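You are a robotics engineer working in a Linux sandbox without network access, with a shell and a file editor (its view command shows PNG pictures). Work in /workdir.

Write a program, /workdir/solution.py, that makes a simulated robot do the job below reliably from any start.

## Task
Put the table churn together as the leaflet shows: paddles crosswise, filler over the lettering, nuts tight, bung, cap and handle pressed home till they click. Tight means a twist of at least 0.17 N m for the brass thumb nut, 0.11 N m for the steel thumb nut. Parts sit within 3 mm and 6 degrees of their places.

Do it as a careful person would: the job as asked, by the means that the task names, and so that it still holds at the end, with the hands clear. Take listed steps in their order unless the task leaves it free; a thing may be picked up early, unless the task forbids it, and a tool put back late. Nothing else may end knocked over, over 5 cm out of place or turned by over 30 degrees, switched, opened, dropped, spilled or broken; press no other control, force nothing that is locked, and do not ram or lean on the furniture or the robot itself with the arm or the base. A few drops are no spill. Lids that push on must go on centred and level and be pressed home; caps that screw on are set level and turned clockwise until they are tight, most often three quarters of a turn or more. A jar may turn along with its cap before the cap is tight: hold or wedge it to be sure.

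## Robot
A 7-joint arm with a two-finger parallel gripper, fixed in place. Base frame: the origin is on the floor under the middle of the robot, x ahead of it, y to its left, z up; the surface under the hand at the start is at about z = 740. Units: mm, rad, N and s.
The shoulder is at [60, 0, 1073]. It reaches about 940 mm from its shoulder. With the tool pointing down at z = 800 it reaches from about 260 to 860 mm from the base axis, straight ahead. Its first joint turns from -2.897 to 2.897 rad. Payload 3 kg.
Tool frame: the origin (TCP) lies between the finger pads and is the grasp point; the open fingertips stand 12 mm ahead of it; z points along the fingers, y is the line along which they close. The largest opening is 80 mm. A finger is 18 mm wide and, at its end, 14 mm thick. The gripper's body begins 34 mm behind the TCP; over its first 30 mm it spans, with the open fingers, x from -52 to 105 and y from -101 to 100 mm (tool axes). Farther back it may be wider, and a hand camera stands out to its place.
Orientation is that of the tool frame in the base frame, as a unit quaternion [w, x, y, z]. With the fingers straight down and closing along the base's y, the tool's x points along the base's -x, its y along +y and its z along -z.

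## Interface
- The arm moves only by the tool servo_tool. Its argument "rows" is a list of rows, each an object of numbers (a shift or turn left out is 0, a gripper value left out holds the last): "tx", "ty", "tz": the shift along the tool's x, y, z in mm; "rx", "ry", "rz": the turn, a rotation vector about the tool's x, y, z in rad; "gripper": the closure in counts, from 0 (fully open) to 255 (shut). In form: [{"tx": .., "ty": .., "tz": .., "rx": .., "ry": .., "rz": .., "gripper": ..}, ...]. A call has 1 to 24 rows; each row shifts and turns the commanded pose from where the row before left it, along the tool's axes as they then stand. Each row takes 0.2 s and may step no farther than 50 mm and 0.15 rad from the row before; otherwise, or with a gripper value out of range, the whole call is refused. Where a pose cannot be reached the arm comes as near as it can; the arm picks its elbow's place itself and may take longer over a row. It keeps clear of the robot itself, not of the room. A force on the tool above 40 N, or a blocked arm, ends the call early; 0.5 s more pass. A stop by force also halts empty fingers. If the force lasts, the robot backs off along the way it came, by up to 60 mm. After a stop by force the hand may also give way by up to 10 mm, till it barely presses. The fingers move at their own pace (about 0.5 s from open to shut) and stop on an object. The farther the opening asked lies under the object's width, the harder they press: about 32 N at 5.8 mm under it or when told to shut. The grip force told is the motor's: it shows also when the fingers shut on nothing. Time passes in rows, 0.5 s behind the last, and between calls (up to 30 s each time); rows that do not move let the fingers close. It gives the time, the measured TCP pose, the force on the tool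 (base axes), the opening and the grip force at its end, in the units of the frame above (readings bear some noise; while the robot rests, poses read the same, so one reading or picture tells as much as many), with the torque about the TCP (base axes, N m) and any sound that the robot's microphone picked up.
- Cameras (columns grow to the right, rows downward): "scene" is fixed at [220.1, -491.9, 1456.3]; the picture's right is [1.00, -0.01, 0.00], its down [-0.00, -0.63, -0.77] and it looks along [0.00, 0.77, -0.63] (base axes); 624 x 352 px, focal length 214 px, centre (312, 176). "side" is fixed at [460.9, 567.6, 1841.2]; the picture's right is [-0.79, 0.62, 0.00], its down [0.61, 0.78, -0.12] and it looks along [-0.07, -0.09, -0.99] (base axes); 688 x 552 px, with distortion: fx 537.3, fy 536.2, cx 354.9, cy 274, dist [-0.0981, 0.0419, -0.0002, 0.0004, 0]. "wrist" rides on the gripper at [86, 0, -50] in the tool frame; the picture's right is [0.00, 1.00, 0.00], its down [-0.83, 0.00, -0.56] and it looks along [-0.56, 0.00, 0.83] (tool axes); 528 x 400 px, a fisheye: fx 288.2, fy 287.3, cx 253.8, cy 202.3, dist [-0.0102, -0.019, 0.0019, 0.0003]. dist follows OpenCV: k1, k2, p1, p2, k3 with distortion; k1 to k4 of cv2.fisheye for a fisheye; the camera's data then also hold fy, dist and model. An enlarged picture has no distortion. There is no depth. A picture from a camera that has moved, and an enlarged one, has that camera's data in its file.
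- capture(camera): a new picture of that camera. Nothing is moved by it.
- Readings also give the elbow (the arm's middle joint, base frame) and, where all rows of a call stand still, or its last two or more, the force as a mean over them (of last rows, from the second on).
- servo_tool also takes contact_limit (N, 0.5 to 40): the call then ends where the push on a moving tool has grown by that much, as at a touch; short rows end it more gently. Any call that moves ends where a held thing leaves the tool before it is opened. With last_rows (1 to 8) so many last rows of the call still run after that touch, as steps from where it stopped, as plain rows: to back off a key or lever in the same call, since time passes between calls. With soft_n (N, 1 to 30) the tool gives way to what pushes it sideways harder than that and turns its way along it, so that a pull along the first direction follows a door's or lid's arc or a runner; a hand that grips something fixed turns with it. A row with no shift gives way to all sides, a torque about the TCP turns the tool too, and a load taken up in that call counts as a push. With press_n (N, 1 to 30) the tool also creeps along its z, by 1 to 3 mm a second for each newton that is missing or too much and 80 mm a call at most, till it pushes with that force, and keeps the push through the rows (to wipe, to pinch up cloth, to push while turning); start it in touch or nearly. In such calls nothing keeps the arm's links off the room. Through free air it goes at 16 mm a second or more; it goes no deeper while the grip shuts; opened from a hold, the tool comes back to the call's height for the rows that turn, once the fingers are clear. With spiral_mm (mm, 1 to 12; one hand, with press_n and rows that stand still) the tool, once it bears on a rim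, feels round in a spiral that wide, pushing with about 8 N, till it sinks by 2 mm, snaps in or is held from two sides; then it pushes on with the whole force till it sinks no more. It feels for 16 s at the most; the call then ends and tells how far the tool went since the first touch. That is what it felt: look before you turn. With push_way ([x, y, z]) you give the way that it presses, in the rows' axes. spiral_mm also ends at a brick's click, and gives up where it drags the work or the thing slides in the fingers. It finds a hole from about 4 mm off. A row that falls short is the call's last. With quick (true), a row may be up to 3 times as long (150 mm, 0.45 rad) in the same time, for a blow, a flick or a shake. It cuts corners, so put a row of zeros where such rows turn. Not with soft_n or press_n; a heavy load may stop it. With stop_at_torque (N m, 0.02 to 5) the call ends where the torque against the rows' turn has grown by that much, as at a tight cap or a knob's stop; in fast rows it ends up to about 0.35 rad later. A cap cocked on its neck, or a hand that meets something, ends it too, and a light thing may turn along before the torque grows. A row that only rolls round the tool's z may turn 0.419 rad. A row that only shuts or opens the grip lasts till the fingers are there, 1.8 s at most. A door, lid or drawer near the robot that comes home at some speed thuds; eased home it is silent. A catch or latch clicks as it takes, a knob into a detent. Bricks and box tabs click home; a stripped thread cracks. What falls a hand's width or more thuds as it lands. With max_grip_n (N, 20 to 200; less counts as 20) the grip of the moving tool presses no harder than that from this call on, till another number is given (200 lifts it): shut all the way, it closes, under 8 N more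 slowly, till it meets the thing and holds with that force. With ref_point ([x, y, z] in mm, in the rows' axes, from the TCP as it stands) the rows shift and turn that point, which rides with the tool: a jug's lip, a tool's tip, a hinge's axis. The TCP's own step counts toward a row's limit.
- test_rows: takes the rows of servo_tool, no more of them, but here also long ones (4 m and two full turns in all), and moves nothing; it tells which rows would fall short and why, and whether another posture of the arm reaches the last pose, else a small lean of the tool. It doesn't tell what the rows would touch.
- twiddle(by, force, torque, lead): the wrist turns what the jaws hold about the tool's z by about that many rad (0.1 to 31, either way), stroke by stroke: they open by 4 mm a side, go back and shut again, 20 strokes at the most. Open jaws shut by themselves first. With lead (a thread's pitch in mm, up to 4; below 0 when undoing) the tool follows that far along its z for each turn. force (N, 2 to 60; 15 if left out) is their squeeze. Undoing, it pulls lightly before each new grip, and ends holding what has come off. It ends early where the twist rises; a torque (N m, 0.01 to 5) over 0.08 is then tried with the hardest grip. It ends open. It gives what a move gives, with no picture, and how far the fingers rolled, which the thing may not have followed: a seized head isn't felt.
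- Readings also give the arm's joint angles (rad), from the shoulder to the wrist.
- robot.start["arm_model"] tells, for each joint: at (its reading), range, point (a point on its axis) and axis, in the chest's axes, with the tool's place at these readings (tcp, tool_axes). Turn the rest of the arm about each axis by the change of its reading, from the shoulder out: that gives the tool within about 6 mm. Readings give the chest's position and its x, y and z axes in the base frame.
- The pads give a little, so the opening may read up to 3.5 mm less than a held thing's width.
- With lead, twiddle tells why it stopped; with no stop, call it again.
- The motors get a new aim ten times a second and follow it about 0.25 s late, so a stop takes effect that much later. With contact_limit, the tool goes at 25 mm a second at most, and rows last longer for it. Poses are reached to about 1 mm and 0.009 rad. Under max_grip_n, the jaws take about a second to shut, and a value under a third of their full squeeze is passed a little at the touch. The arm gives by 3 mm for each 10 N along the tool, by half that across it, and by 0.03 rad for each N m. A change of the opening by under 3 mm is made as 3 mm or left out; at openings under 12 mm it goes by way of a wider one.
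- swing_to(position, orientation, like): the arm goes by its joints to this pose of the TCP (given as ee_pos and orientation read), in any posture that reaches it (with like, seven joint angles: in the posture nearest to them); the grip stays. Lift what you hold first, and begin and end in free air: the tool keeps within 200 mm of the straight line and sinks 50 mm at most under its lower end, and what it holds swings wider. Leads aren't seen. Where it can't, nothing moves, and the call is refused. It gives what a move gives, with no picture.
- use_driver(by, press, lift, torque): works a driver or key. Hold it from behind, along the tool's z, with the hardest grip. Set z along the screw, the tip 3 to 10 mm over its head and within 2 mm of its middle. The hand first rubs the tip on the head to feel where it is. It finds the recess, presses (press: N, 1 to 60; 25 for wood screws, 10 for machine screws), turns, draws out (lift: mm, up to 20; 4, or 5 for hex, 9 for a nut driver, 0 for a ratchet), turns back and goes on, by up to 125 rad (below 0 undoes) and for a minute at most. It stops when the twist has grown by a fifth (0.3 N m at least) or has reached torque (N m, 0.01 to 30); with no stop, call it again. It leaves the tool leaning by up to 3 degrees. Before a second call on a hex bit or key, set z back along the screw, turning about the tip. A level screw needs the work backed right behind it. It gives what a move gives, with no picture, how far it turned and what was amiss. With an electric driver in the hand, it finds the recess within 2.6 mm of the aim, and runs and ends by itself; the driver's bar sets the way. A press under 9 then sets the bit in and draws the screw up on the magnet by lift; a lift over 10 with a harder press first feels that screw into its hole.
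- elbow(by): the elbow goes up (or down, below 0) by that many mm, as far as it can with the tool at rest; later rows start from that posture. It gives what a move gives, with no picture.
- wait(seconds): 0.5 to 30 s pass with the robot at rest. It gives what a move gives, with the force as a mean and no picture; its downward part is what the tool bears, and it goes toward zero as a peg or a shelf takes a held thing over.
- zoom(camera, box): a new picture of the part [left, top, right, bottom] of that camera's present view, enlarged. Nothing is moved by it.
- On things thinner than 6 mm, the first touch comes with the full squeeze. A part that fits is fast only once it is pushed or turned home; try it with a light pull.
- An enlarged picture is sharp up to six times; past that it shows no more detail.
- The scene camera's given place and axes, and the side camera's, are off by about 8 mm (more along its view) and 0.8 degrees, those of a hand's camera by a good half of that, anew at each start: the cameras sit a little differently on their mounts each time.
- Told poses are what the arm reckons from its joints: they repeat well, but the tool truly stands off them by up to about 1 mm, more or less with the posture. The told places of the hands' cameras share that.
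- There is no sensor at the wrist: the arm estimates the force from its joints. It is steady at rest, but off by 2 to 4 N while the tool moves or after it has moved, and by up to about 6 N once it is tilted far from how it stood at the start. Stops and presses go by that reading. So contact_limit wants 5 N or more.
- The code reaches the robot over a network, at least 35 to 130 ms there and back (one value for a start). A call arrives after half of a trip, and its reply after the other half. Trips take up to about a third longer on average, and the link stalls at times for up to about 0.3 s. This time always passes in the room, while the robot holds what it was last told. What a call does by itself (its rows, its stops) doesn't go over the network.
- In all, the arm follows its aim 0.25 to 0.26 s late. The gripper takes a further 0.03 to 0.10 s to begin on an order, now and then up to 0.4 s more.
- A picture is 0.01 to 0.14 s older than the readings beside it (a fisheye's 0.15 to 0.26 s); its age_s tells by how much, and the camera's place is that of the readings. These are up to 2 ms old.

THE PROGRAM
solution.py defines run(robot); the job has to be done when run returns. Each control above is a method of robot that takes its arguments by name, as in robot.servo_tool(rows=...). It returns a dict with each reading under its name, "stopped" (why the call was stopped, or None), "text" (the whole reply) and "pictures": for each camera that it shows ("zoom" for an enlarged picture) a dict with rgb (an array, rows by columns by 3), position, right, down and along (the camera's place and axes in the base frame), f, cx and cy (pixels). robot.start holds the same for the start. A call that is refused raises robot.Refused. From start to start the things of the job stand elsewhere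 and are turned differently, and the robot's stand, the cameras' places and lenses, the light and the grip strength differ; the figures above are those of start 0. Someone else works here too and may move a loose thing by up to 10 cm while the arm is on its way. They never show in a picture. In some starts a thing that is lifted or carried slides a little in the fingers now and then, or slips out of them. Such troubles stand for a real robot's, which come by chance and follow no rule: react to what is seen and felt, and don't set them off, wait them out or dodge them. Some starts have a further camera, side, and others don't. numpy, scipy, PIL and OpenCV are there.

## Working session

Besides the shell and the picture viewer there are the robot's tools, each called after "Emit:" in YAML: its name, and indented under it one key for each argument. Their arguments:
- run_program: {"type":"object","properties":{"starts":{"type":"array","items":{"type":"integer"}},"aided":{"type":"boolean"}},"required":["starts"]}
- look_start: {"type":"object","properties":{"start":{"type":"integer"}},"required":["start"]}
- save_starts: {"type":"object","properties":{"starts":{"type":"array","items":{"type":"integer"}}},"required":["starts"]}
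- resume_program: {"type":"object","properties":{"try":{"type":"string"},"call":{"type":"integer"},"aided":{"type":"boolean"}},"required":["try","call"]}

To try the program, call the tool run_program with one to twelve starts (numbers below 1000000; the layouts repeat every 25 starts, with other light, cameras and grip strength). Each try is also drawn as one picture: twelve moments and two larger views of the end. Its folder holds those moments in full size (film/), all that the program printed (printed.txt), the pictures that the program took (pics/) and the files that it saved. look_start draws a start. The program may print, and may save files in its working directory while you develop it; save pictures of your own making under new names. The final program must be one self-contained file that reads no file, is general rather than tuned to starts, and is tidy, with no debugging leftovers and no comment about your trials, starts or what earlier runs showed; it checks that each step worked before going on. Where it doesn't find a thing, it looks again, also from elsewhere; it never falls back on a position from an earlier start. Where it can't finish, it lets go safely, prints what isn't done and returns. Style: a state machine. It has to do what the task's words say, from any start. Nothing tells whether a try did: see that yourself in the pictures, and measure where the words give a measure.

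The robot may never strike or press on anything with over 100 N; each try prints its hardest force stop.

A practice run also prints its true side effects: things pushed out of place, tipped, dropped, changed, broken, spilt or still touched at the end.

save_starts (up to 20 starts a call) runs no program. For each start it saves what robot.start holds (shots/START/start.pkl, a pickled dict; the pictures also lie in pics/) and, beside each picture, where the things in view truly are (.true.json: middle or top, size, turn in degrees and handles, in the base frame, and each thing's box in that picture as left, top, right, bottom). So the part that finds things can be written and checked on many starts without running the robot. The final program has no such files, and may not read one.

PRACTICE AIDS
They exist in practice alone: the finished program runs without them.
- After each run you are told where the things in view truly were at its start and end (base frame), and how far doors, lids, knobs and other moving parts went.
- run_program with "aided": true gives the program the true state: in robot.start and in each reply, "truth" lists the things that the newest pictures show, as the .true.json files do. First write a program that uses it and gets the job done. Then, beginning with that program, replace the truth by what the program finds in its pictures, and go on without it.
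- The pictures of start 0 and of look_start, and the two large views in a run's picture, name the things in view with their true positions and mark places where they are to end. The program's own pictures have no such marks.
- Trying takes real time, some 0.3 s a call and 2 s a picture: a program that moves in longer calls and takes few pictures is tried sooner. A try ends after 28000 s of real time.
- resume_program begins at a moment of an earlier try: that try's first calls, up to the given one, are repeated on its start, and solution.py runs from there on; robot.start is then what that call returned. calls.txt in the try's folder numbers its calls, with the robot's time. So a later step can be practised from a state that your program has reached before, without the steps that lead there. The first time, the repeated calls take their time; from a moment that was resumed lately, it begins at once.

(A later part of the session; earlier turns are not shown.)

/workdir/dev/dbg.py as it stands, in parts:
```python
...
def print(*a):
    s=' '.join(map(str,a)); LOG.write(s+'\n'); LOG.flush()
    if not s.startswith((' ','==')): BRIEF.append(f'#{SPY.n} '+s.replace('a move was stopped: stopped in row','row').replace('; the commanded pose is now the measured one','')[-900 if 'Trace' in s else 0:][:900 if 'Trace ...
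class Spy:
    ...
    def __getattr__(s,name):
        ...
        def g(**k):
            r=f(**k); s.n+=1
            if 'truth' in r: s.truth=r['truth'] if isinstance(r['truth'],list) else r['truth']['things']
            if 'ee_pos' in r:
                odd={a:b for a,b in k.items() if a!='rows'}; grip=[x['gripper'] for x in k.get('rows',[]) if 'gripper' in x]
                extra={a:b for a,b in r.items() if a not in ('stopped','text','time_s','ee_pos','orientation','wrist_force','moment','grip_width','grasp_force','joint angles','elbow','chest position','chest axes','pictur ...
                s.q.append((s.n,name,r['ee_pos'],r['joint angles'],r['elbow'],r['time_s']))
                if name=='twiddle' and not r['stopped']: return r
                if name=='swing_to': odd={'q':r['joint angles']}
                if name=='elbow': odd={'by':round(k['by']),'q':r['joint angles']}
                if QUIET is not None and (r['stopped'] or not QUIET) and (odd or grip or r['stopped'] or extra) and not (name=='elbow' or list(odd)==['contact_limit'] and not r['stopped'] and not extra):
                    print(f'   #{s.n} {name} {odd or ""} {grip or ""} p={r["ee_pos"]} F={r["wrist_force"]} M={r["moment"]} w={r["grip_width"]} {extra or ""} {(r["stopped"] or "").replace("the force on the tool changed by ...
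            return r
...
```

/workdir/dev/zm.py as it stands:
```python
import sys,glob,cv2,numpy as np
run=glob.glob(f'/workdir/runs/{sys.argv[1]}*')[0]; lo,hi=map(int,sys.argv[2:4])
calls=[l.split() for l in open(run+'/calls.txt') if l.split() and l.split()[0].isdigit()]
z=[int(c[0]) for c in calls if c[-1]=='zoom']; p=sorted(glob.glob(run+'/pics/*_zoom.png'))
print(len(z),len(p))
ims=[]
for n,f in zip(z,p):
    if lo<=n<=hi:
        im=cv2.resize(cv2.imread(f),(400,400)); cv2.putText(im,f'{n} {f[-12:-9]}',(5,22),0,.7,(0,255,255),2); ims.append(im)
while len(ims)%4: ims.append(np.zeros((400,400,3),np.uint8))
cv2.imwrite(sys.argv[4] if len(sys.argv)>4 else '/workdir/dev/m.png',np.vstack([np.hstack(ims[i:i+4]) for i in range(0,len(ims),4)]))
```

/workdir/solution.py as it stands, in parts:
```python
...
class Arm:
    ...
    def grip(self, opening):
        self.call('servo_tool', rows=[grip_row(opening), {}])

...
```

```bash
cd /workdir; sed -n 606,620p solution.py; cat dev/dbg.py; sed -n '165,276p' runs/055_start124/calls.txt | awk '{printf "%s:%s:%s ", $1,$2,$4} END {print ""}' | sed 's/servo_tool/s/g; s/twiddle/TW/g; s/swing_to/SW/g'; cat runs/055_start124/pics/007_zoom.json | head -c 600
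```

```text
    return frame, agreement(blocks[:len(views)])


# ---------------------------------------------------------------- the arm

SHOULDER = np.array([60.0, 0.0, 1073.0])
UPPER_ARM, FOREARM, FULL_STRETCH, EASY_STRETCH = 326.6, 392.8, 712.0, 700.0
TWIST_RANGE = (-2.0, 3.57)
DOWN = turn(Y, np.pi)
OPEN, TIPS, NUT_PLAY = 80.0, 12.0, 10.0
SINKING = 10.0      # mm a row: slow enough for a force stop to be gentle
UPPER_HAND = (Block((20, 94), (-18, 18), (-90, -45)), Block((94, 107), (-18, 18), (-90, -60)),
              Block((-52, -20), (-50, 50), (-100, -45)), Block((-62, 62), (-104, 104), (-150, -100)))


# ---- debugging harness (never part of the final program)
import zlib, pickle, sys, time, base64, traceback
KINDS={k.name:k for k in list(globals().values()) if isinstance(k,Kind)}
SHAPES={id(k.shape):n for n,k in KINDS.items()}; SHAPES[id(STUD)]='stud'
NAMES={'churn crock':'crock','churn spindle':'spindle','churn paddle':'paddle','paddle collar':'collar','churn lid':'lid','churn pinion':'pinion','crank wheel':'wheel','brass thumb nut':'brass nut','spindle cap':'cap','steel thumb nut':'steel nut','crank handle':'handle','filler bung':'bung','spindle holder':'spindle holder'}
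QUIET=False; T0=time.time()
import builtins, re
LOG=open('log.txt','w'); BRIEF=[]
def print(*a):
    s=' '.join(map(str,a)); LOG.write(s+'\n'); LOG.flush()
    if not s.startswith((' ','==')): BRIEF.append(f'#{SPY.n} '+s.replace('a move was stopped: stopped in row','row').replace('; the commanded pose is now the measured one','')[-900 if 'Trace' in s else 0:][:900 if 'Trace' in s else 110])
class Spy:
    def __init__(s,robot,n0=0):
        s.r=robot; s.Refused=robot.Refused; s.start=robot.start; s.n=n0; s.truth=[]; s.views={}; s.fits=[]; s.marks=[]; s.q=[]
    def __getattr__(s,name):
        f=getattr(s.r,name)
        def g(**k):
            r=f(**k); s.n+=1
            if 'truth' in r: s.truth=r['truth'] if isinstance(r['truth'],list) else r['truth']['things']
            if 'ee_pos' in r:
                odd={a:b for a,b in k.items() if a!='rows'}; grip=[x['gripper'] for x in k.get('rows',[]) if 'gripper' in x]
                extra={a:b for a,b in r.items() if a not in ('stopped','text','time_s','ee_pos','orientation','wrist_force','moment','grip_width','grasp_force','joint angles','elbow','chest position','chest axes','pictures','truth',"joints allow a turn about the tool's z of") and 'mean' not in a and not a.startswith('stop') and not (name=='elbow' and a.startswith('out of'))}
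                s.q.append((s.n,name,r['ee_pos'],r['joint angles'],r['elbow'],r['time_s']))
                if name=='twiddle' and not r['stopped']: return r
                if name=='swing_to': odd={'q':r['joint angles']}
                if name=='elbow': odd={'by':round(k['by']),'q':r['joint angles']}
                if QUIET is not None and (r['stopped'] or not QUIET) and (odd or grip or r['stopped'] or extra) and not (name=='elbow' or list(odd)==['contact_limit'] and not r['stopped'] and not extra):
                    print(f'   #{s.n} {name} {odd or ""} {grip or ""} p={r["ee_pos"]} F={r["wrist_force"]} M={r["moment"]} w={r["grip_width"]} {extra or ""} {(r["stopped"] or "").replace("the force on the tool changed by as much as was asked; the commanded pose now lies on the row's line, as far along as the tool got","TOUCH")[:300]}')
            return r
        return g
def brief(T): return f'{T[:3,3].round(2)} yaw {np.degrees(yaw_of(T)):.1f} tilt {np.degrees(tilt_of(T)):.1f}'
def name_of(shape): return SHAPES.get(id(shape),'other')
def overlay(view,shape,T,others,text,name):
    im=np.uint8(view.image).copy(); P,uv,n=view.edges(shape,T,others)
    if len(P):
        off,st=view.nearest_edges(uv,n,3)
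        for p,o,s in zip(uv,off,st): cv2.circle(im,tuple(np.int32(p*16)),16,(0,90,255) if abs(o)<1.5 and s>.3 else (255,0,255),-1,cv2.LINE_AA,4)
    cv2.putText(im,text,(4,20),0,.6,(0,0,0),4); cv2.putText(im,text,(4,20),0,.6,(255,255,0),1); cv2.imwrite(name,im[...,::-1],[cv2.IMWRITE_JPEG_QUALITY,85])
_look,_locate=Arm.look,locate
def look_(self,points=None,load=None):
    v=_look(self,points,load); v.n=SPY.n; v.truth=SPY.truth
    SPY.views[v.n]=dict(f=v.focal,c=v.centre,tool=v.tool,w=self.opening,truth=SPY.truth,mount=v.mount.copy(),load=load and (name_of(load[0]),load[1])); return v
Arm.look=look_
LOUD=[True]
def locate(views,shape,starts,reach,spread=ON_TABLE,others=(),*a,**k):
    t=time.process_time(); T,s=_locate(views,shape,starts,reach,spread,others,*a,**k)
    if LOUD[0] and not isinstance(views[0].n,str):
        print(f'   fit#{views[0].n} {name_of(shape)} {s:.2f} {brief(T)} ({time.process_time()-t:.1f}s)')
        SPY.fits.append(dict(views=[v.n for v in views],shape=name_of(shape),starts=starts,reach=reach,spread=spread,others=[(name_of(x),y) for x,y in others],a=a,k=k,T=T,s=s,mount=views[0].mount.copy()))
        for v in views[:2]: overlay(v,shape,T,others,f'{v.n} {name_of(shape)} {s:.2f}',f'f{v.n:04d}_{name_of(shape).split()[0]}.jpg')
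    return T,s
_held=Job.measure_held
def held_(self,*a):
    was=self.held; ok=_held(self,*a); print('   held',ok,brief(DOWN@self.held),'rot',rotation_vector((self.held@inverse(was))[:3,:3]).round(3),'moved',(self.held[:3,3]-was[:3,3]).round(2)); return ok
Job.measure_held=held_
_insert,_inspect,_calibrate=Job.insert,Job.inspect,calibrate
def insert_(self,last):
    try: _insert(self,last)
    finally: print('   proud',(self.arm.tool[:3,3]-last[:3,3]).round(1))
def inspect_(self,thing,yaw):
    F=_inspect(self,thing,yaw); E=None if F is None else inverse(thing.frame)@F
    print('   check',thing.kind.name,'NONE' if F is None else brief(E)); return F
def calibrate(views,pads,shape,frame):
    r=_calibrate(views,pads,shape,frame); print('   calib',round(r[1],2),pads.mount[:3,3].round(2),r[0][:3,3].round(1)); return r
Job.insert,Job.inspect=insert_,inspect_
_rec=recognise
def recognise(view,kind,patch,white,others,*a):
    LOUD[0]=False; t=time.process_time(); T,s=_rec(view,kind,patch,white,others,*a); LOUD[0]=True
    if T is None: return T,s
    P=apply(T,kind.shape.patch); tint=tints(np.median(view.colours(view.project(P)[None])[0],0),white)
    for e in REC.values():
        if e[0] is not view: e[0]._maps={}
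    REC.setdefault(view.n,[view,len(patch)*4,patch.mean(0),[]])[3].append((s,kind,T,tint,time.process_time()-t)); return T,s
REC={}
_ident=Job.identify
def ident_(self,*a):
    REC.clear(); _ident(self,*a)
    for n,(v,A,c,L) in REC.items():
        L.sort(key=lambda x:-x[0]); tr=[t for t in v.truth if t['name'] in NAMES]; tr=min(tr,key=lambda t:np.linalg.norm(c[:2]-t['centre'][:2])) if tr else None
        if self.surveys>1 or L[0][0]<.5 or len(L)>1 and L[1][0]>L[0][0]-.15 or tr and NAMES[tr['name']]!=L[0][1].name: print(f'   patch#{n} A={A} {c[:2].round()}',tr and (tr['name'],round(np.linalg.norm(c[:2]-tr['centre'][:2]))),L[0][3].round(2),' '.join(f'{k.name}={s:.2f}/t{tilt_of(T):.1f}' for s,k,T,*_ in L[:3]),f'{sum(x[4] for x in L):.1f}s')
        overlay(v,L[0][1].shape,L[0][2],(),f'{n} {L[0][1].name} {L[0][0]:.2f}',f'p{n:04d}.jpg')
    REC.clear(); cv2.imwrite(f'map{SPY.n:04d}.png',255-255*self.table.covered[::-1])
Job.identify=ident_
_confirm=Job.confirm
def confirm_(self,view,kind,frame,known):
    LOUD[0]=False; T,s=_confirm(self,view,kind,frame,known); LOUD[0]=True
    print(f'   confirm#{view.n} {kind.name} {s:.2f} {apply(T,kind.shape.middle).round()} tilt {np.degrees(tilt_of(T)):.0f}'); return T,s
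Job.confirm=confirm_
def freeze(job):
    d={k:v for k,v in job.__dict__.items() if k not in ('arm','things','part','pads','table','scenery')}
    d['grasp']=job.grasp and (job.grasp.tool,job.grasp.width,job.grasp.cost)
    d['tablez']=None if job.table is None else zlib.compress(job.table.covered.tobytes())
    return dict(d=d,things=[(t.kind.name,t.frame.tolist(),t.mounted) for t in job.things],part=job.things.index(job.part) if job.part in job.things else None,mount=job.arm.mount.tolist(),told=job.arm.told_mount.tolist(),tool=job.arm.tool.tolist(),opening=job.arm.opening,lens={k:(v if k!='rgb' else None) for k,v in job.arm.lens.items()})
def thaw(robot,st):
    job=Job.__new__(Job); arm=job.arm=Arm.__new__(Arm); arm.robot=robot; arm.lens=dict(st['lens'],rgb=np.zeros((400,528,3))); arm.mount=np.array(st['mount']); arm.told_mount=np.array(st['told']); arm.tool=np.array(st['tool']); arm.opening=st['opening']; arm.reply={'joint angles':[0]*7}; arm.clicks=0
    job.landing=None; job.surveys=1; job.moves=0; job.calibrated=True; job.__dict__.update(st['d']); job.things=[Thing(KINDS[n],np.array(f),m) for n,f,m in st['things']]; job.part=None if st['part'] is None else job.things[st['part']]
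    job.grasp=job.grasp and Grasp(*job.grasp)
    job.pads=None; job.table=None; job.scenery=np.zeros((0,3))
    if job.__dict__.pop('tablez'):
        job.table=TableMap.__new__(TableMap); job.table.covered=np.frombuffer(zlib.decompress(st['d']['tablez']),np.uint8).reshape(1100,1100).copy(); job.scenery=job.table.scenery()
    return job
def truth_frame(t):
    kind=KINDS[NAMES[t['name']]]; c=np.array(t['centre']); yaw=np.radians(t['yaw'])
    if kind is HANDLE: F=standing(c,yaw)@turn(Y,-np.radians(t['tilt'])); return shifted(F,-21*F[:3,2])
    return standing((c[0],c[1],744.5 if kind is SPINDLE else TABLE),yaw)
def cheat_survey(self):
    seen={}
    for cam in ('side','scene'):
        SPY.capture(camera=cam)
        for t in SPY.truth: seen[(t['name'],tuple(t['centre']))]=t
    self.things=[Thing(KINDS[NAMES[t['name']]],truth_frame(t),t['name']=='churn crock') for t in seen.values() if t['name'] in NAMES]
    return State.STUDY_CROCK
def wrap_state(name):
    f=getattr(Job,name)
    def g(self):
        (name in ('next_step','find') or print(f'== {name} [{self.step.name}] call {SPY.n} t={SPY.q[-1][5] if SPY.q else 0:.0f} wall={time.time()-T0:.0f}')); SPY.marks.append(dict(n=SPY.n,state=name,step=self.index,blob=pickle.dumps(freeze(self))))
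        if STOP and (self.index,name)==STOP or time.time()-T0>LIMIT: return State.END
        return f(self)
    setattr(Job,name,g)
RESUME=None; STOP=None; LIMIT=6000
def run(robot):
    global SPY
    for s in State:
        if hasattr(Job,s.name.lower()): wrap_state(s.name.lower())
    try:
        if RESUME:
            n,state,blob=RESUME; SPY=Spy(robot,n); job=thaw(SPY,pickle.loads(base64.b64decode(blob))); job.run(State[state.upper()])
        else:
            SPY=Spy(robot); job=Job(SPY); job.run()
    except Exception: print(traceback.format_exc()[-1500:])
    builtins.print('\n'.join(BRIEF[-8:]),f'wall={time.time()-T0:.0f} rss={__import__("resource").getrusage(0).ru_maxrss//1024}')
    pickle.dump(dict(views=SPY.views,fits=SPY.fits,marks=SPY.marks,q=SPY.q),open('log.pkl','wb'))
165:364.5:s 166:366.7:s 167:366.8:zoom 168:370.0:s 169:370.1:zoom 170:376.0:s 171:379.1:s 172:382.9:s 173:386.7:s 174:386.8:zoom 175:388.9:s 176:391.3:s 177:392.5:s 178:395.3:s 179:397.0:s 180:401.2:s 181:403.8:s 182:403.9:zoom 183:406.2:s 184:408.2:s 185:410.3:wait 186:413.5:s 187:415.4:s 188:419.5:s 189:423.6:s 190:428.0:s 191:428.1:zoom 192:430.4:s 193:432.4:s 194:434.5:wait 195:437.7:s 196:439.4:s 197:442.6:s 198:442.7:zoom 199:444.5:s 200:446.6:wait 201:449.8:s 202:452.7:s 203:456.1:s 204:456.2:zoom 205:458.5:s 206:460.5:s 207:462.6:wait 208:465.8:s 209:469.8:s 210:473.6:s 211:476.8:s 212:476.9:zoom 213:478.7:s 214:480.8:wait 215:484.0:s 216:485.9:s 217:489.9:s 218:493.9:s 219:498.1:s 220:498.2:zoom 221:500.5:s 222:502.5:s 223:504.6:wait 224:507.8:s 225:509.5:s 226:512.7:s 227:512.8:zoom 228:515.2:s 229:517.2:s 230:519.3:wait 231:522.5:s 232:525.4:s 233:528.6:s 234:528.7:zoom 235:531.1:s 236:533.1:s 237:535.2:wait 238:538.4:s 239:542.3:s 240:546.1:s 241:549.4:s 242:549.5:zoom 243:551.8:s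 244:553.8:s 245:555.9:wait 246:559.1:s 247:561.0:s 248:565.0:s 249:569.0:s 250:573.5:s 251:573.5:zoom 252:575.9:s 253:577.9:s 254:580.0:wait 255:583.2:s 256:584.9:s 257:588.3:s 258:588.4:zoom 259:590.7:s 260:592.7:s 261:594.8:wait 262:598.0:s 263:600.9:s 264:604.1:s 265:604.2:zoom 266:606.5:s 267:608.5:s 268:610.6:wait 269:613.8:s 270:615.8:s 271:621.2:s 272:625.3:s 273:626.5:s 274:628.6:wait 275:629.6:s 276:632.9:s cat: runs/055_start124/pics/007_zoom.json: No such file or directory
```

View /workdir/runs/055_start126/film.png

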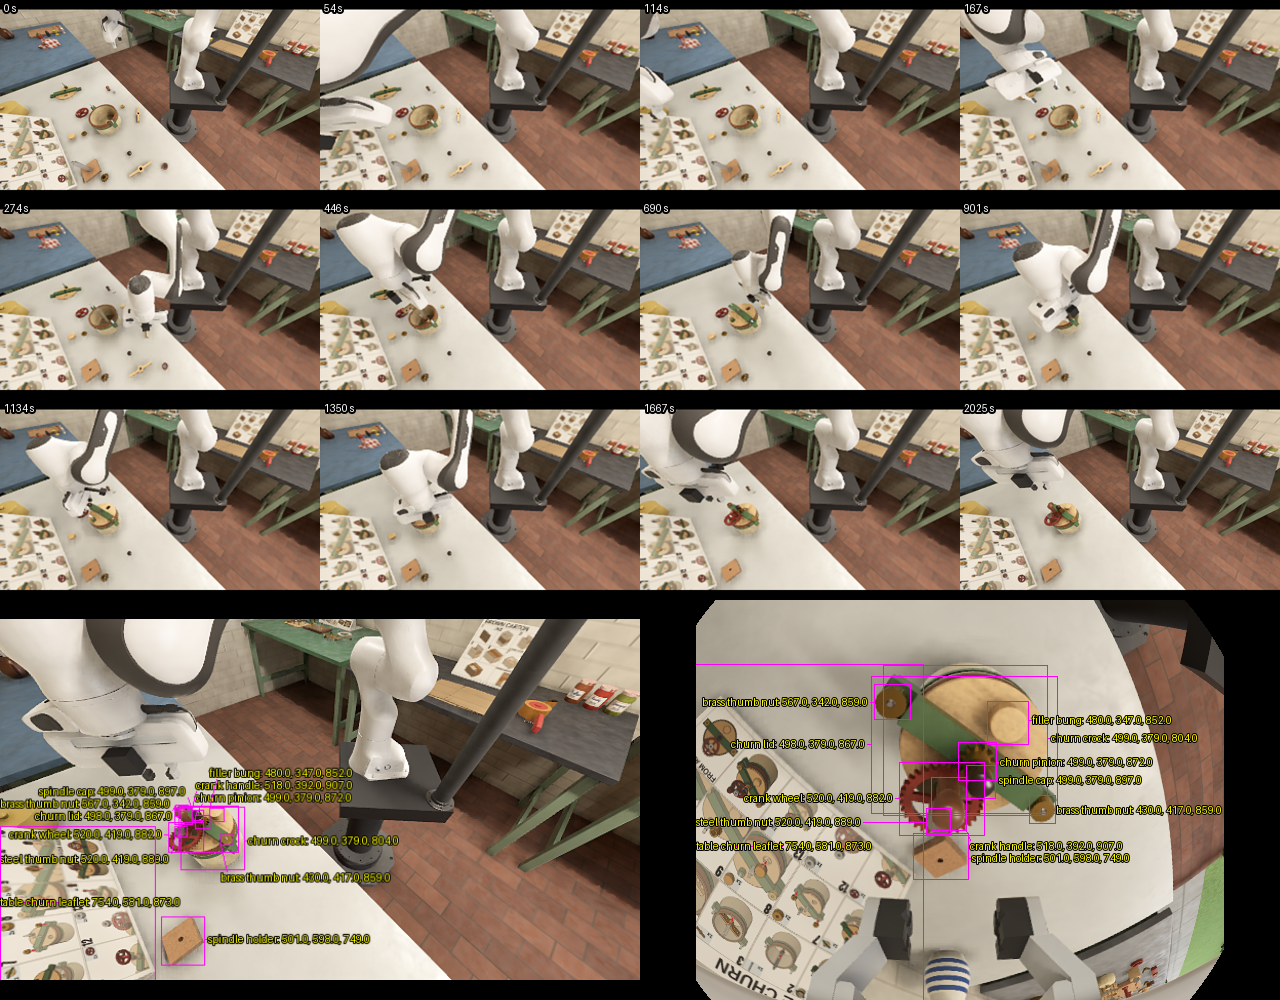

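View /workdir/runs/055_start127/film.png

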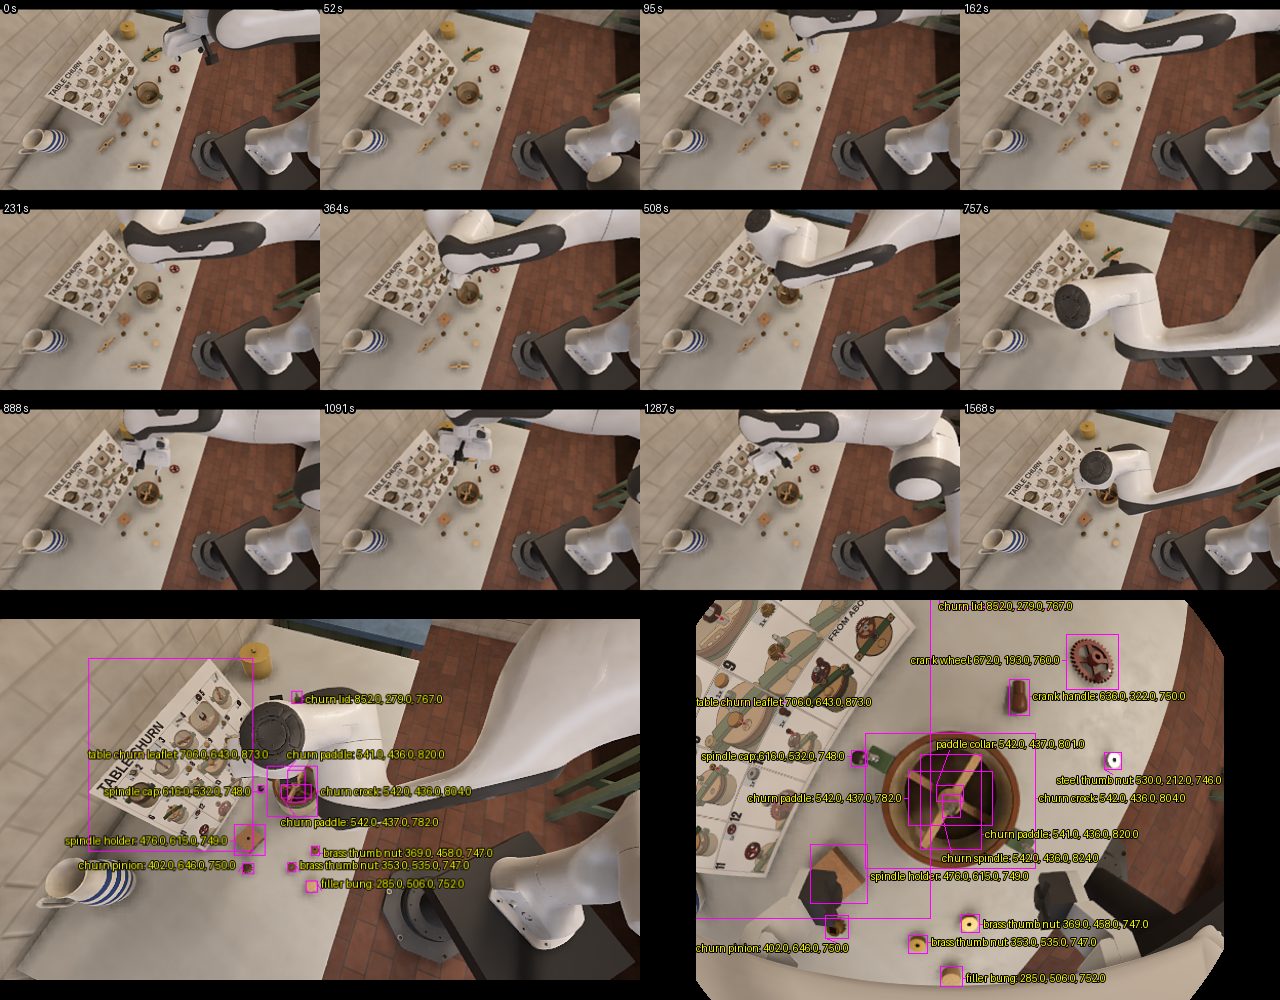

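```bash
cd /workdir/dev; cp -r ../src ../src_bak9 2>/dev/null || true; ls -d ../src_bak* src_bak* 2>/dev/null; cat build.py; python3 build.py dbg.py stop=5:find
```

```text
../src_bak9
src_bak1
src_bak2
src_bak3
src_bak4
src_bak5
src_bak6
src_bak7
src_bak8
# build.py [extra files] [resume=RUN:STEP:STATE[:k]] [stop=STEP:STATE]
import glob,sys,pickle,base64
src=''.join(open(f).read() for f in sorted(glob.glob('/workdir/src/p[0-9]_*.py'))).rstrip()+'\n'
for extra in sys.argv[1:]:
    if extra.startswith('resume='):
        run,step,state,*k=extra[7:].split(':'); run=glob.glob(f'/workdir/runs/{run}*')[0]
        m=[m for m in pickle.load(open(run+'/log.pkl','rb'))['marks'] if (m['step'],m['state'])==(int(step),state)][int(k[0]) if k else 0]
        src+=f"\nRESUME=({m['n']},{state!r},{base64.b64encode(m['blob'])!r})\n"; print('resume',run.split('/')[-1],'call',m['n'])
    elif extra.startswith('stop='):
        step,state=extra[5:].split(':'); src+=f"\nSTOP=({step},{state!r})\n"
    else: src+='\n\n'+open('/workdir/dev/'+extra).read()
open('/workdir/solution.py','w').write(src); compile(src,'solution.py','exec'); print(len(src.splitlines()),'lines')
2332 lines
```

Emit:
run_program:
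  starts: [124,126,127]
  aided: true

```text
start 124: the program ran to its end; ended at 541 s after 253 calls; force stops 0; side effects: none; picture: runs/056_start124/film.png
truly, at the start (base frame, mm): churn crock middle [433.0, 421.0, 804.0], turned -42.0 degrees; churn spindle middle [403.0, 597.0, 821.0], turned -9.0 degrees; churn paddle middle [547.0, 501.0, 752.0], turned -86.0 degrees; churn paddle middle [331.0, 310.0, 752.0], turned 68.0 degrees; paddle collar middle [155.0, 683.0, 747.0], turned 20.0 degrees; churn lid middle [655.0, 296.0, 767.0], turned -66.0 degrees; churn pinion middle [118.0, 641.0, 750.0], turned 24.0 degrees; crank wheel middle [504.0, 173.0, 760.0], turned -79.0 degrees; brass thumb nut middle [177.0, 491.0, 747.0], turned -137.0 degrees; brass thumb nut middle [358.0, 209.0, 747.0], turned -39.0 degrees; spindle cap middle [304.0, 622.0, 748.0], turned -113.0 degrees; steel thumb nut middle [628.0, 137.0, 746.0], turned -9.0 degrees; crank handle middle [683.0, 92.0, 750.0], turned 83.0 degrees; filler bung middle [257.0, 576.0, 752.0], turned -34.0 degrees
truly, at the end (base frame, mm): churn crock middle [433.0, 421.0, 804.0], turned -42.0 degrees; churn spindle middle [432.0, 421.0, 824.0], turned -42.0 degrees; churn paddle middle [433.0, 421.0, 820.0], turned -132.0 degrees; churn paddle middle [433.0, 421.0, 782.0], turned 138.0 degrees; paddle collar middle [432.0, 420.0, 801.0], turned -14.0 degrees; churn lid middle [432.0, 421.0, 867.0], turned -41.0 degrees; churn pinion middle [118.0, 641.0, 750.0], turned 24.0 degrees; crank wheel middle [504.0, 173.0, 760.0], turned -79.0 degrees; brass thumb nut middle [177.0, 491.0, 747.0], turned -137.0 degrees; brass thumb nut middle [358.0, 209.0, 747.0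], turned -39.0 degrees; spindle cap middle [304.0, 622.0, 748.0], turned -113.0 degrees; steel thumb nut middle [628.0, 137.0, 746.0], turned -9.0 degrees; crank handle middle [683.0, 92.0, 750.0], turned 83.0 degrees; filler bung middle [257.0, 576.0, 752.0], turned -34.0 degrees; table churn leaflet middle [684.0, 595.0, 873.0], turned -46.0 degrees; spindle holder middle [404.0, 601.0, 749.0], turned -24.0 degrees
 wall=526 rss=357

start 126: the program ran to its end; ended at 592 s after 283 calls; force stops 0; side effects: none; picture: runs/056_start126/film.png
truly, at the start (base frame, mm): churn crock middle [502.0, 382.0, 804.0], turned -32.0 degrees; churn spindle middle [498.0, 596.0, 821.0], turned -32.0 degrees; churn paddle middle [292.0, 585.0, 752.0], turned 34.0 degrees; churn paddle middle [350.0, 318.0, 752.0], turned 100.0 degrees; paddle collar middle [191.0, 568.0, 747.0], turned 80.0 degrees; churn lid middle [872.0, 172.0, 767.0], turned -152.0 degrees; churn pinion middle [436.0, 621.0, 750.0], turned 62.0 degrees; crank wheel middle [687.0, 322.0, 760.0], turned 88.0 degrees; brass thumb nut middle [460.0, 265.0, 747.0], turned -47.0 degrees; brass thumb nut middle [609.0, 447.0, 747.0], turned 171.0 degrees; spindle cap middle [356.0, 526.0, 748.0], turned 166.0 degrees; steel thumb nut middle [553.0, 145.0, 746.0], turned -19.0 degrees; crank handle middle [602.0, 118.0, 750.0], turned 130.0 degrees; filler bung middle [656.0, 466.0, 752.0], turned 141.0 degrees
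truly, at the end (base frame, mm): churn crock middle [502.0, 382.0, 804.0], turned -32.0 degrees; churn spindle middle [502.0, 382.0, 824.0], turned -32.0 degrees; churn paddle middle [502.0, 382.0, 820.0], turned 58.0 degrees; churn paddle middle [501.0, 382.0, 782.0], turned 148.0 degrees; paddle collar middle [502.0, 382.0, 801.0], turned 29.0 degrees; churn lid middle [501.0, 381.0, 867.0], turned -32.0 degrees; churn pinion middle [436.0, 621.0, 750.0], turned 62.0 degrees; crank wheel middle [687.0, 322.0, 760.0], turned 88.0 degrees; brass thumb nut middle [460.0, 265.0, 747.0], turned -47.0 degrees; brass thumb nut middle [609.0, 447.0, 747.0], turned 171.0 degrees; spindle cap middle [356.0, 526.0, 748.0], turned 166.0 degrees; steel thumb nut middle [553.0, 145.0, 746.0], turned -19.0 degrees; crank handle middle [602.0, 118.0, 750.0], turned 130.0 degrees; filler bung middle [656.0, 466.0, 752.0], turned 141.0 degrees; table churn leaflet middle [754.0, 581.0, 873.0], turned -42.0 degrees; spindle holder middle [501.0, 598.0, 749.0], turned -47.0 degrees
 wall=591 rss=354

start 127: the program ran to its end; ended at 1609 s after 764 calls; force stops 0; side effects: none; picture: runs/056_start127/film.png
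truly, at the start (base frame, mm): churn crock middle [542.0, 436.0, 804.0], turned 44.0 degrees; churn spindle middle [472.0, 614.0, 821.0], turned -51.0 degrees; churn paddle middle [218.0, 624.0, 752.0], turned -112.0 degrees; churn paddle middle [385.0, 745.0, 752.0], turned 111.0 degrees; paddle collar middle [405.0, 305.0, 747.0], turned 98.0 degrees; churn lid middle [852.0, 279.0, 767.0], turned -76.0 degrees; churn pinion middle [402.0, 646.0, 750.0], turned -21.0 degrees; crank wheel middle [672.0, 193.0, 760.0], turned 172.0 degrees; brass thumb nut middle [353.0, 535.0, 747.0], turned -157.0 degrees; brass thumb nut middle [369.0, 458.0, 747.0], turned -82.0 degrees; spindle cap middle [616.0, 532.0, 748.0], turned -99.0 degrees; steel thumb nut middle [530.0, 212.0, 746.0], turned 0.0 degrees; crank handle middle [636.0, 322.0, 750.0], turned -19.0 degrees; filler bung middle [285.0, 506.0, 752.0], turned -68.0 degrees
truly, at the end (base frame, mm): churn crock middle [542.0, 436.0, 804.0], turned 44.0 degrees; churn spindle middle [542.0, 436.0, 824.0], turned -136.0 degrees; churn paddle middle [542.0, 437.0, 782.0], turned -136.0 degrees; churn paddle middle [542.0, 436.0, 820.0], turned 134.0 degrees; paddle collar middle [542.0, 437.0, 801.0], turned 96.0 degrees; churn lid middle [852.0, 279.0, 767.0], turned -76.0 degrees; churn pinion middle [402.0, 646.0, 750.0], turned -21.0 degrees; crank wheel middle [672.0, 193.0, 760.0], turned 172.0 degrees; brass thumb nut middle [353.0, 535.0, 747.0], turned -157.0 degrees; brass thumb nut middle [369.0, 458.0, 747.0], turned -82.0 degrees; spindle cap middle [616.0, 532.0, 748.0], turned -99.0 degrees; steel thumb nut middle [530.0, 212.0, 746.0], turned 0.0 degrees; crank handle middle [636.0, 322.0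, 750.0], turned -19.0 degrees; filler bung middle [285.0, 506.0, 752.0], turned -68.0 degrees; spindle holder middle [476.0, 615.0, 749.0], turned -66.0 degrees; table churn leaflet middle [706.0, 643.0, 873.0], turned -49.0 degrees
#513 lid: there is no way to take the part and mount it
#554 lid: there is no way to take the part and mount it
#594 lid: there is no way to take the part and mount it
#634 lid: there is no way to take the part and mount it
#671 lid: there is no way to take the part and mount it
#714 lid: there is no way to take the part and mount it
#755 lid: there is no way to take the part and mount it
#764 Not done: lid, first brass nut, second brass nut, bung, pinion, cap, wheel, steel nut, handle. wall=1386 rss=343
```

```bash
cd /workdir; rm -rf src_bak9.tmp; mv src_bak9 dev/src_bak9; sed -n '195,300p' runs/055_start126/calls.txt | awk '{printf "%s:%s:%s ", $1,$2,$4} END {print ""}' | sed 's/servo_tool/s/g; s/twiddle/TW/g; s/swing_to/SW/g'; grep -n "lid\|==" runs/056_start126/log.txt | sed -n '/\[lid\]/,$p' | cut -c1-200 | head -30; cd dev; python3 zm.py 055_start126 205 245 m.png; grep -v "^   fit\|^   #" ../runs/056_start127/log.txt | head -30 | cut -c1-200
```

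```text
195:424.6:s 196:427.0:s 197:428.1:s 198:430.9:s 199:432.9:s 200:436.0:s 201:436.0:zoom 202:438.0:s 203:438.1:zoom 204:438.3:zoom 205:446.2:s 206:448.2:s 207:450.2:s 208:453.5:s 209:454.3:s 210:458.7:s 211:464.0:s 212:465.2:s 213:467.8:s 214:469.3:s 215:471.9:s 216:472.0:zoom 217:473.9:s 218:476.1:s 219:476.1:zoom 220:479.5:s 221:479.6:zoom 222:488.6:s 223:488.7:zoom 224:492.1:s 225:492.1:zoom 226:500.7:s 227:504.1:s 228:507.5:s 229:511.3:s 230:515.0:s 231:515.1:zoom 232:517.2:s 233:519.5:s 234:520.7:s 235:523.3:s 236:524.9:s 237:526.9:wait 238:528.1:s 239:531.2:s 240:532.8:s 241:535.4:s 242:536.8:SW 243:540.4:s 244:543.0:s 245:543.0:zoom 246:546.2:s 247:546.3:zoom 248:549.5:s 249:549.5:zoom 250:552.8:s 251:553.6:elbow 252:553.7:zoom 253:557.0:s 254:558.9:elbow 255:559.0:zoom 256:562.2:s 257:562.2:zoom 258:565.4:s 259:565.4:zoom 260:568.6:s 261:568.7:zoom 262:571.9:s 263:572.0:zoom 264:575.1:s 265:575.2:zoom 266:578.4:s 267:578.4:zoom 268:582.2:s 269:585.0:s 270:585.0:zoom 271:587.0:s 272:591.2:s 273:591.2:zoom 274:594.6:s 275:596.6:s 276:600.7:s 277:604.9:s 278:605.0:zoom 279:607.0:s 280:609.4:s 281:610.5:s 282:613.1:s 283:615.1:s 284:619.9:s 285:620.0:zoom 286:622.2:s 287:622.2:zoom 288:622.4:zoom 289:631.1:s 290:633.1:s 291:635.3:s 292:638.7:s 293:639.6:s 294:642.0:s 295:647.4:s 296:652.2:s 297:653.4:s 298:656.2:s 299:657.8:s 300:660.9:s 
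91:== restage [lid] call 231 t=478 wall=477
93:   fit#237 lid 0.64 [871.08 171.89 739.15] yaw -152.0 tilt 0.0 (0.2s)
95:   fit#243 lid 0.67 [721.25 -32.97 768.82] yaw -129.1 tilt 0.3 (0.2s)
99:== pick [lid] call 249 t=522 wall=511
101:   fit#253 lid 0.67 [718.56 -34.03 739.56] yaw -128.8 tilt 0.0 (0.3s)
103:== mount [lid] call 257 t=536 wall=522
104:   fit#264 lid 0.66 [463.56 464.25 917.61] yaw -31.6 tilt 0.5 (0.2s)
111:== secure [lid] call 275 t=580 wall=581
112:== check [lid] call 275 t=580 wall=581
113:   fit#278 lid 0.71 [500.88 381.75 839.61] yaw -31.5 tilt 0.0 (0.3s)
114:   fit#281 lid 0.66 [501.22 381.74 840.51] yaw -31.6 tilt 0.0 (0.6s)
115:   check lid [0.29 0.16 0.9 ] yaw -0.0 tilt 0.1
153 153
== survey [spindle] call 0 t=0 wall=0
   patch#36 A=9828 [562. 432.] ('churn crock', 21) [ 0.28  0.38 -0.8 ] spindle holder=0.24/t0.0 crock=0.16/t0.0 wheel=0.13/t0.0 3.3s
   patch#50 A=9828 [562. 432.] ('churn crock', 21) [ 0.35  0.26 -0.83] crock=0.17/t0.0 0.9s
   patch#59 A=788 [486. 472.] ('churn crock', 67) [ 0.14  0.27 -0.33] handle=0.19/t1.5 paddle=0.16/t0.0 cap=0.15/t0.0 1.5s
   patch#77 A=9436 [563. 430.] ('churn crock', 22) [ 0.28  0.29 -0.68] crock=0.17/t0.0 1.3s
spindle: not found: crock, spindle
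== recover [spindle] call 77 t=146 wall=143
== survey [spindle] call 80 t=152 wall=145
   patch#111 A=9312 [564. 432.] ('churn crock', 23) [ 0.25  0.22 -0.55] crock=0.16/t0.0 1.2s
   patch#113 A=9312 [564. 432.] ('churn crock', 23) [ 0.14  0.25 -0.32] crock=0.14/t0.0 1.2s
   patch#115 A=9216 [564. 432.] ('churn crock', 23) [ 0.12  0.27 -0.36] crock=0.12/t0.0 1.1s
spindle: not found: crock, spindle
== recover [spindle] call 115 t=212 wall=187
== survey [spindle] call 118 t=217 wall=190
   confirm#147 crock 0.59 [543. 437. 805.] tilt 0
   patch#147 A=13500 [546. 441.] ('churn crock', 7) [ 0.45  0.4  -0.84] crock=0.58/t0.0 1.2s
== study_crock [spindle] call 149 t=272 wall=226
   calib 0.63 [ 88.06   4.79 -59.19] [542.6 437.1 740.4]
== pick [spindle] call 159 t=293 wall=239
== mount [spindle] call 167 t=314 wall=254
   held True [ 4.3000e-01  6.0000e-02 -1.2767e+02] yaw -89.7 tilt 0.4 rot [-0.    -0.001 -0.005] moved [ 0.16  0.13 -0.18]
   proud [-0.1  0.4  0. ]
== secure [spindle] call 180 t=339 wall=281
== check [spindle] call 180 t=339 wall=281
   check spindle [0. 0. 0.] yaw 0.0 tilt 0.0
== pick [first paddle] call 188 t=350 wall=296
first paddle: the part is not where it was seen
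== recover [first paddle] call 193 t=365 wall=304
== survey [first paddle] call 196 t=372 wall=308
   patch#229 A=2748 [262. 589.] ('churn paddle', 3) [0.15 0.28 0.  ] paddle=0.73/t0.0 5.5s
```

View /workdir/dev/m.png

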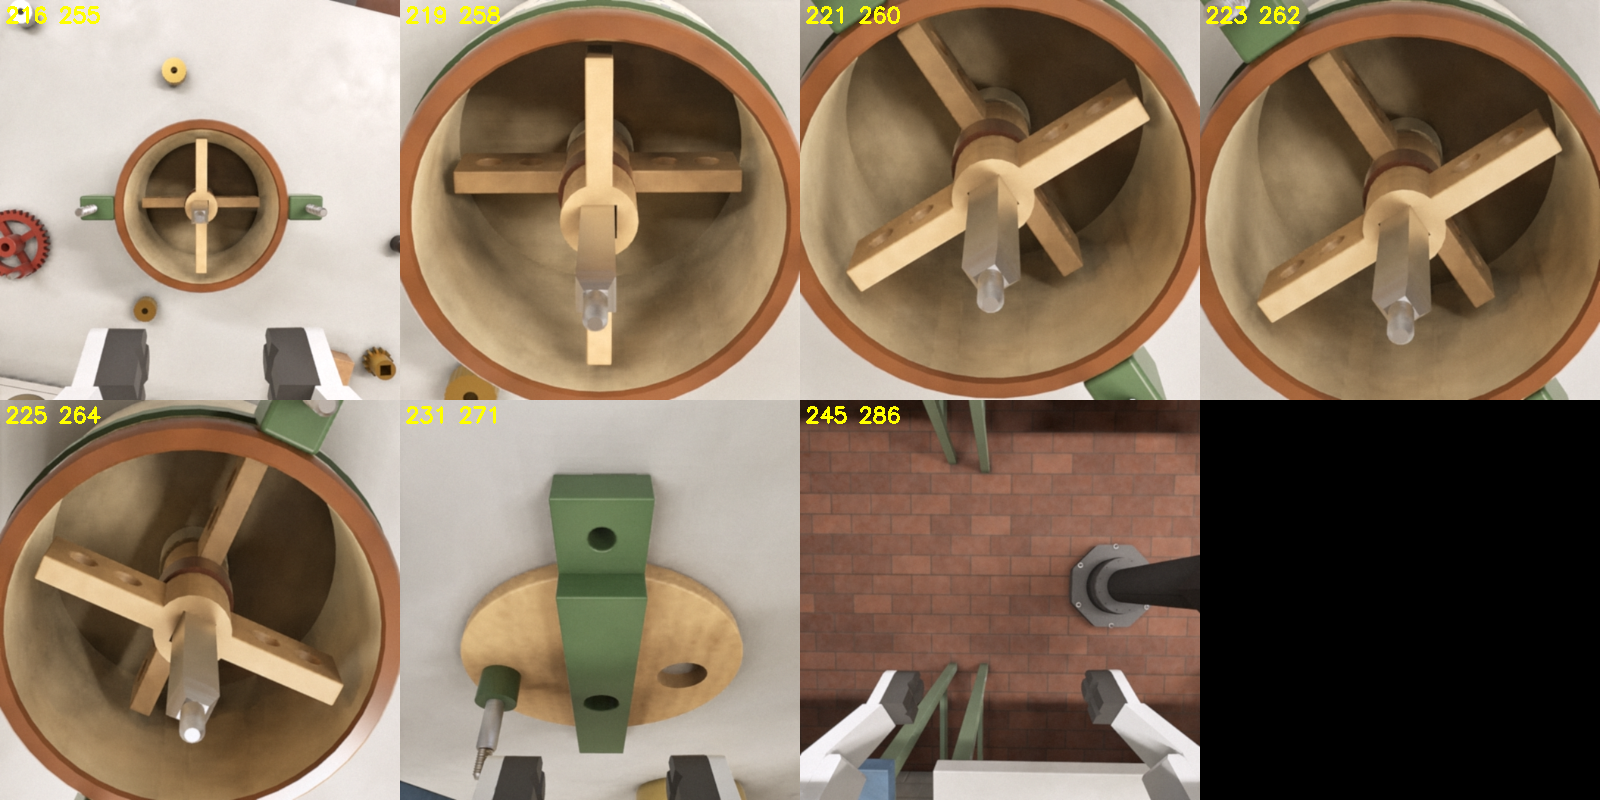

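```bash
cd /workdir; cat > dev/probe.py <<'E'
def run(robot):
    r=robot.start
    print(r.get('text','')[:1500])
    t=robot.capture(camera='wrist').get('truth',[]); t=t if isinstance(t,list) else t['things']
    for x in t: print(x['name'],x['centre'],x.get('yaw'),x.get('tilt'))
    robot.capture(camera='scene')
E
cp dev/probe.py solution.py
```

```text
(no output)
```

Emit:
resume_program:
  try: "055_start126"
  call: 236
  aided: true

```text
start 126: the program ran to its end; ended at 525 s after 2 calls; force stops 1, the hardest at 100 N; side effects: none; picture: runs/057_start126/film.png
truly, at the start (base frame, mm): churn crock middle [502.0, 382.0, 804.0], turned -32.0 degrees; churn spindle middle [498.0, 596.0, 821.0], turned -32.0 degrees; churn paddle middle [292.0, 585.0, 752.0], turned 34.0 degrees; churn paddle middle [350.0, 318.0, 752.0], turned 100.0 degrees; paddle collar middle [191.0, 568.0, 747.0], turned 80.0 degrees; churn lid middle [872.0, 172.0, 767.0], turned -152.0 degrees; churn pinion middle [436.0, 621.0, 750.0], turned 62.0 degrees; crank wheel middle [687.0, 322.0, 760.0], turned 88.0 degrees; brass thumb nut middle [460.0, 265.0, 747.0], turned -47.0 degrees; brass thumb nut middle [609.0, 447.0, 747.0], turned 171.0 degrees; spindle cap middle [356.0, 526.0, 748.0], turned 166.0 degrees; steel thumb nut middle [553.0, 145.0, 746.0], turned -19.0 degrees; crank handle middle [602.0, 118.0, 750.0], turned 130.0 degrees; filler bung middle [656.0, 466.0, 752.0], turned 141.0 degrees
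truly, at the end (base frame, mm): churn crock middle [502.0, 382.0, 804.0], turned -32.0 degrees; churn spindle middle [502.0, 382.0, 824.0], turned -32.0 degrees; churn paddle middle [502.0, 382.0, 820.0], turned 58.0 degrees; churn paddle middle [502.0, 381.0, 782.0], turned 149.0 degrees; paddle collar middle [502.0, 381.0, 801.0], turned 22.0 degrees; churn lid middle [837.0, 109.0, 767.0], turned -147.0 degrees; churn pinion middle [436.0, 621.0, 750.0], turned 62.0 degrees; crank wheel middle [687.0, 322.0, 760.0], turned 88.0 degrees; brass thumb nut middle [460.0, 265.0, 747.0], turned -47.0 degrees; brass thumb nut middle [609.0, 447.0, 747.0], turned 171.0 degrees; spindle cap middle [356.0, 526.0, 748.0], turned 166.0 degrees; steel thumb nut middle [553.0, 145.0, 746.0], turned -19.0 degrees; crank handle middle [602.0, 118.0, 750.0], turned 130.0 degrees; filler bung middle [656.0, 466.0, 752.0], turned 141.0 degrees; cooler lid middle [1044.0, 365.0, 819.0], turned -45.0 degrees; dairy cooler middle [1044.0, 365.0, 775.0], turned -45.0 degrees
time_s: 524.9
ee_pos: [777.9, 36.9, 796.6]
orientation: [0.143, -0.341, 0.928, 0.052]
wrist_force: [0.5, -0.6, 0.4]
moment: [0.0, 0.2, -0.04]
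grip_width: 0.0
grasp_force: 26.9
joint angles: [-0.129, 0.822, 0.185, 1.674, 0.155, 0.426, -0.857]
elbow: [346.0, -21.9, 1229.1]
joints allow a turn about the tool's z of: [3.316, -3.491]
chest position: [0.1, 0.0, 1073.0]
chest axes: [[1.0, -0.0001, 0.0], [0.0001, 1.0, 0.0], [0.0, 0.0, 1.0]]
stops so far: 1, the hardest at 100 N
stopped in row 5: the held thing left the tool; the commanded pose is now the measured one
churn crock [502.0, 382.0, 804.0] -32.0 0
churn spindle [502.0, 382.0, 824.0] -32.0 0
churn paddle [502.0, 382.0, 820.0] 58.0 0
churn paddle [502.0, 381.0, 782.0] 149.0 0
paddle collar [502.0, 381.0, 801.0] 22.0 0
churn lid [837.0, 109.0, 767.0] -147.0 0
churn pinion [436.0, 621.0, 750.0] 62.0 0
crank wheel [687.0, 322.0, 760.0] 88.0 0
brass thumb nut [460.0, 265.0, 747.0] -47.0 0
brass thumb nut [609.0, 447.0, 747.0] 171.0 0
spindle cap [356.0, 526.0, 748.0] 166.0 0
steel thumb nut [553.0, 145.0, 746.0] -19.0 0
crank handle [602.0, 118.0, 750.0] 130.0 83
filler bung [656.0, 466.0, 752.0] 141.0 0
cooler lid [1044.0, 365.0, 819.0] -45.0 0
dairy cooler [1044.0, 365.0, 775.0] -45.0 0
```

Emit:
resume_program:
  try: "055_start124"
  call: 184
  aided: true

```text
start 124: the program ran to its end; ended at 408 s after 2 calls; force stops 0; side effects: churn paddle1 is still touched; picture: runs/058_start124/film.png
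truly, at the start (base frame, mm): churn crock middle [433.0, 421.0, 804.0], turned -42.0 degrees; churn spindle middle [403.0, 597.0, 821.0], turned -9.0 degrees; churn paddle middle [547.0, 501.0, 752.0], turned -86.0 degrees; churn paddle middle [331.0, 310.0, 752.0], turned 68.0 degrees; paddle collar middle [155.0, 683.0, 747.0], turned 20.0 degrees; churn lid middle [655.0, 296.0, 767.0], turned -66.0 degrees; churn pinion middle [118.0, 641.0, 750.0], turned 24.0 degrees; crank wheel middle [504.0, 173.0, 760.0], turned -79.0 degrees; brass thumb nut middle [177.0, 491.0, 747.0], turned -137.0 degrees; brass thumb nut middle [358.0, 209.0, 747.0], turned -39.0 degrees; spindle cap middle [304.0, 622.0, 748.0], turned -113.0 degrees; steel thumb nut middle [628.0, 137.0, 746.0], turned -9.0 degrees; crank handle middle [683.0, 92.0, 750.0], turned 83.0 degrees; filler bung middle [257.0, 576.0, 752.0], turned -34.0 degrees
truly, at the end (base frame, mm): churn crock middle [433.0, 421.0, 804.0], turned -42.0 degrees; churn spindle middle [432.0, 421.0, 824.0], turned -42.0 degrees; churn paddle middle [678.0, -61.0, 752.0], turned -150.0 degrees; churn paddle middle [432.0, 422.0, 782.0], turned 138.0 degrees; paddle collar middle [433.0, 421.0, 801.0], turned -22.0 degrees; churn lid middle [655.0, 296.0, 767.0], turned -66.0 degrees; churn pinion middle [118.0, 641.0, 750.0], turned 24.0 degrees; crank wheel middle [504.0, 173.0, 760.0], turned -79.0 degrees; brass thumb nut middle [177.0, 491.0, 747.0], turned -137.0 degrees; brass thumb nut middle [358.0, 209.0, 747.0], turned -39.0 degrees; spindle cap middle [304.0, 622.0, 748.0], turned -113.0 degrees; steel thumb nut middle [628.0, 137.0, 746.0], turned -9.0 degrees; crank handle middle [683.0, 92.0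, 750.0], turned 83.0 degrees; filler bung middle [257.0, 576.0, 752.0], turned -34.0 degrees
time_s: 408.2
ee_pos: [678.5, -61.2, 770.2]
orientation: [0.001, -0.057, 0.998, 0.001]
wrist_force: [-4.0, 2.1, 22.5]
mean force: [-4.01, 2.19, 22.62]
moment: [0.27, -0.01, 0.13]
grip_width: 22.1
grasp_force: 39.1
joint angles: [0.333, 0.761, -0.435, 1.885, 0.538, 0.611, -0.557]
elbow: [329.0, 56.1, 1250.1]
joints allow a turn about the tool's z of: [2.967, -4.014]
chest position: [-0.6, 0.2, 1072.9]
chest axes: [[1.0, 0.0, 0.0006], [0.0, 1.0, -0.0001], [-0.0006, 0.0001, 1.0]]
churn crock [433.0, 421.0, 804.0] -42.0 0
churn spindle [432.0, 421.0, 824.0] -42.0 0
churn paddle [678.0, -61.0, 752.0] -150.0 0
churn paddle [432.0, 422.0, 782.0] 138.0 0
paddle collar [433.0, 421.0, 801.0] -22.0 0
churn lid [655.0, 296.0, 767.0] -66.0 0
churn pinion [118.0, 641.0, 750.0] 24.0 0
crank wheel [504.0, 173.0, 760.0] -79.0 0
brass thumb nut [177.0, 491.0, 747.0] -137.0 0
brass thumb nut [358.0, 209.0, 747.0] -39.0 0
spindle cap [304.0, 622.0, 748.0] -113.0 0
steel thumb nut [628.0, 137.0, 746.0] -9.0 0
crank handle [683.0, 92.0, 750.0] 83.0 83
filler bung [257.0, 576.0, 752.0] -34.0 0
```

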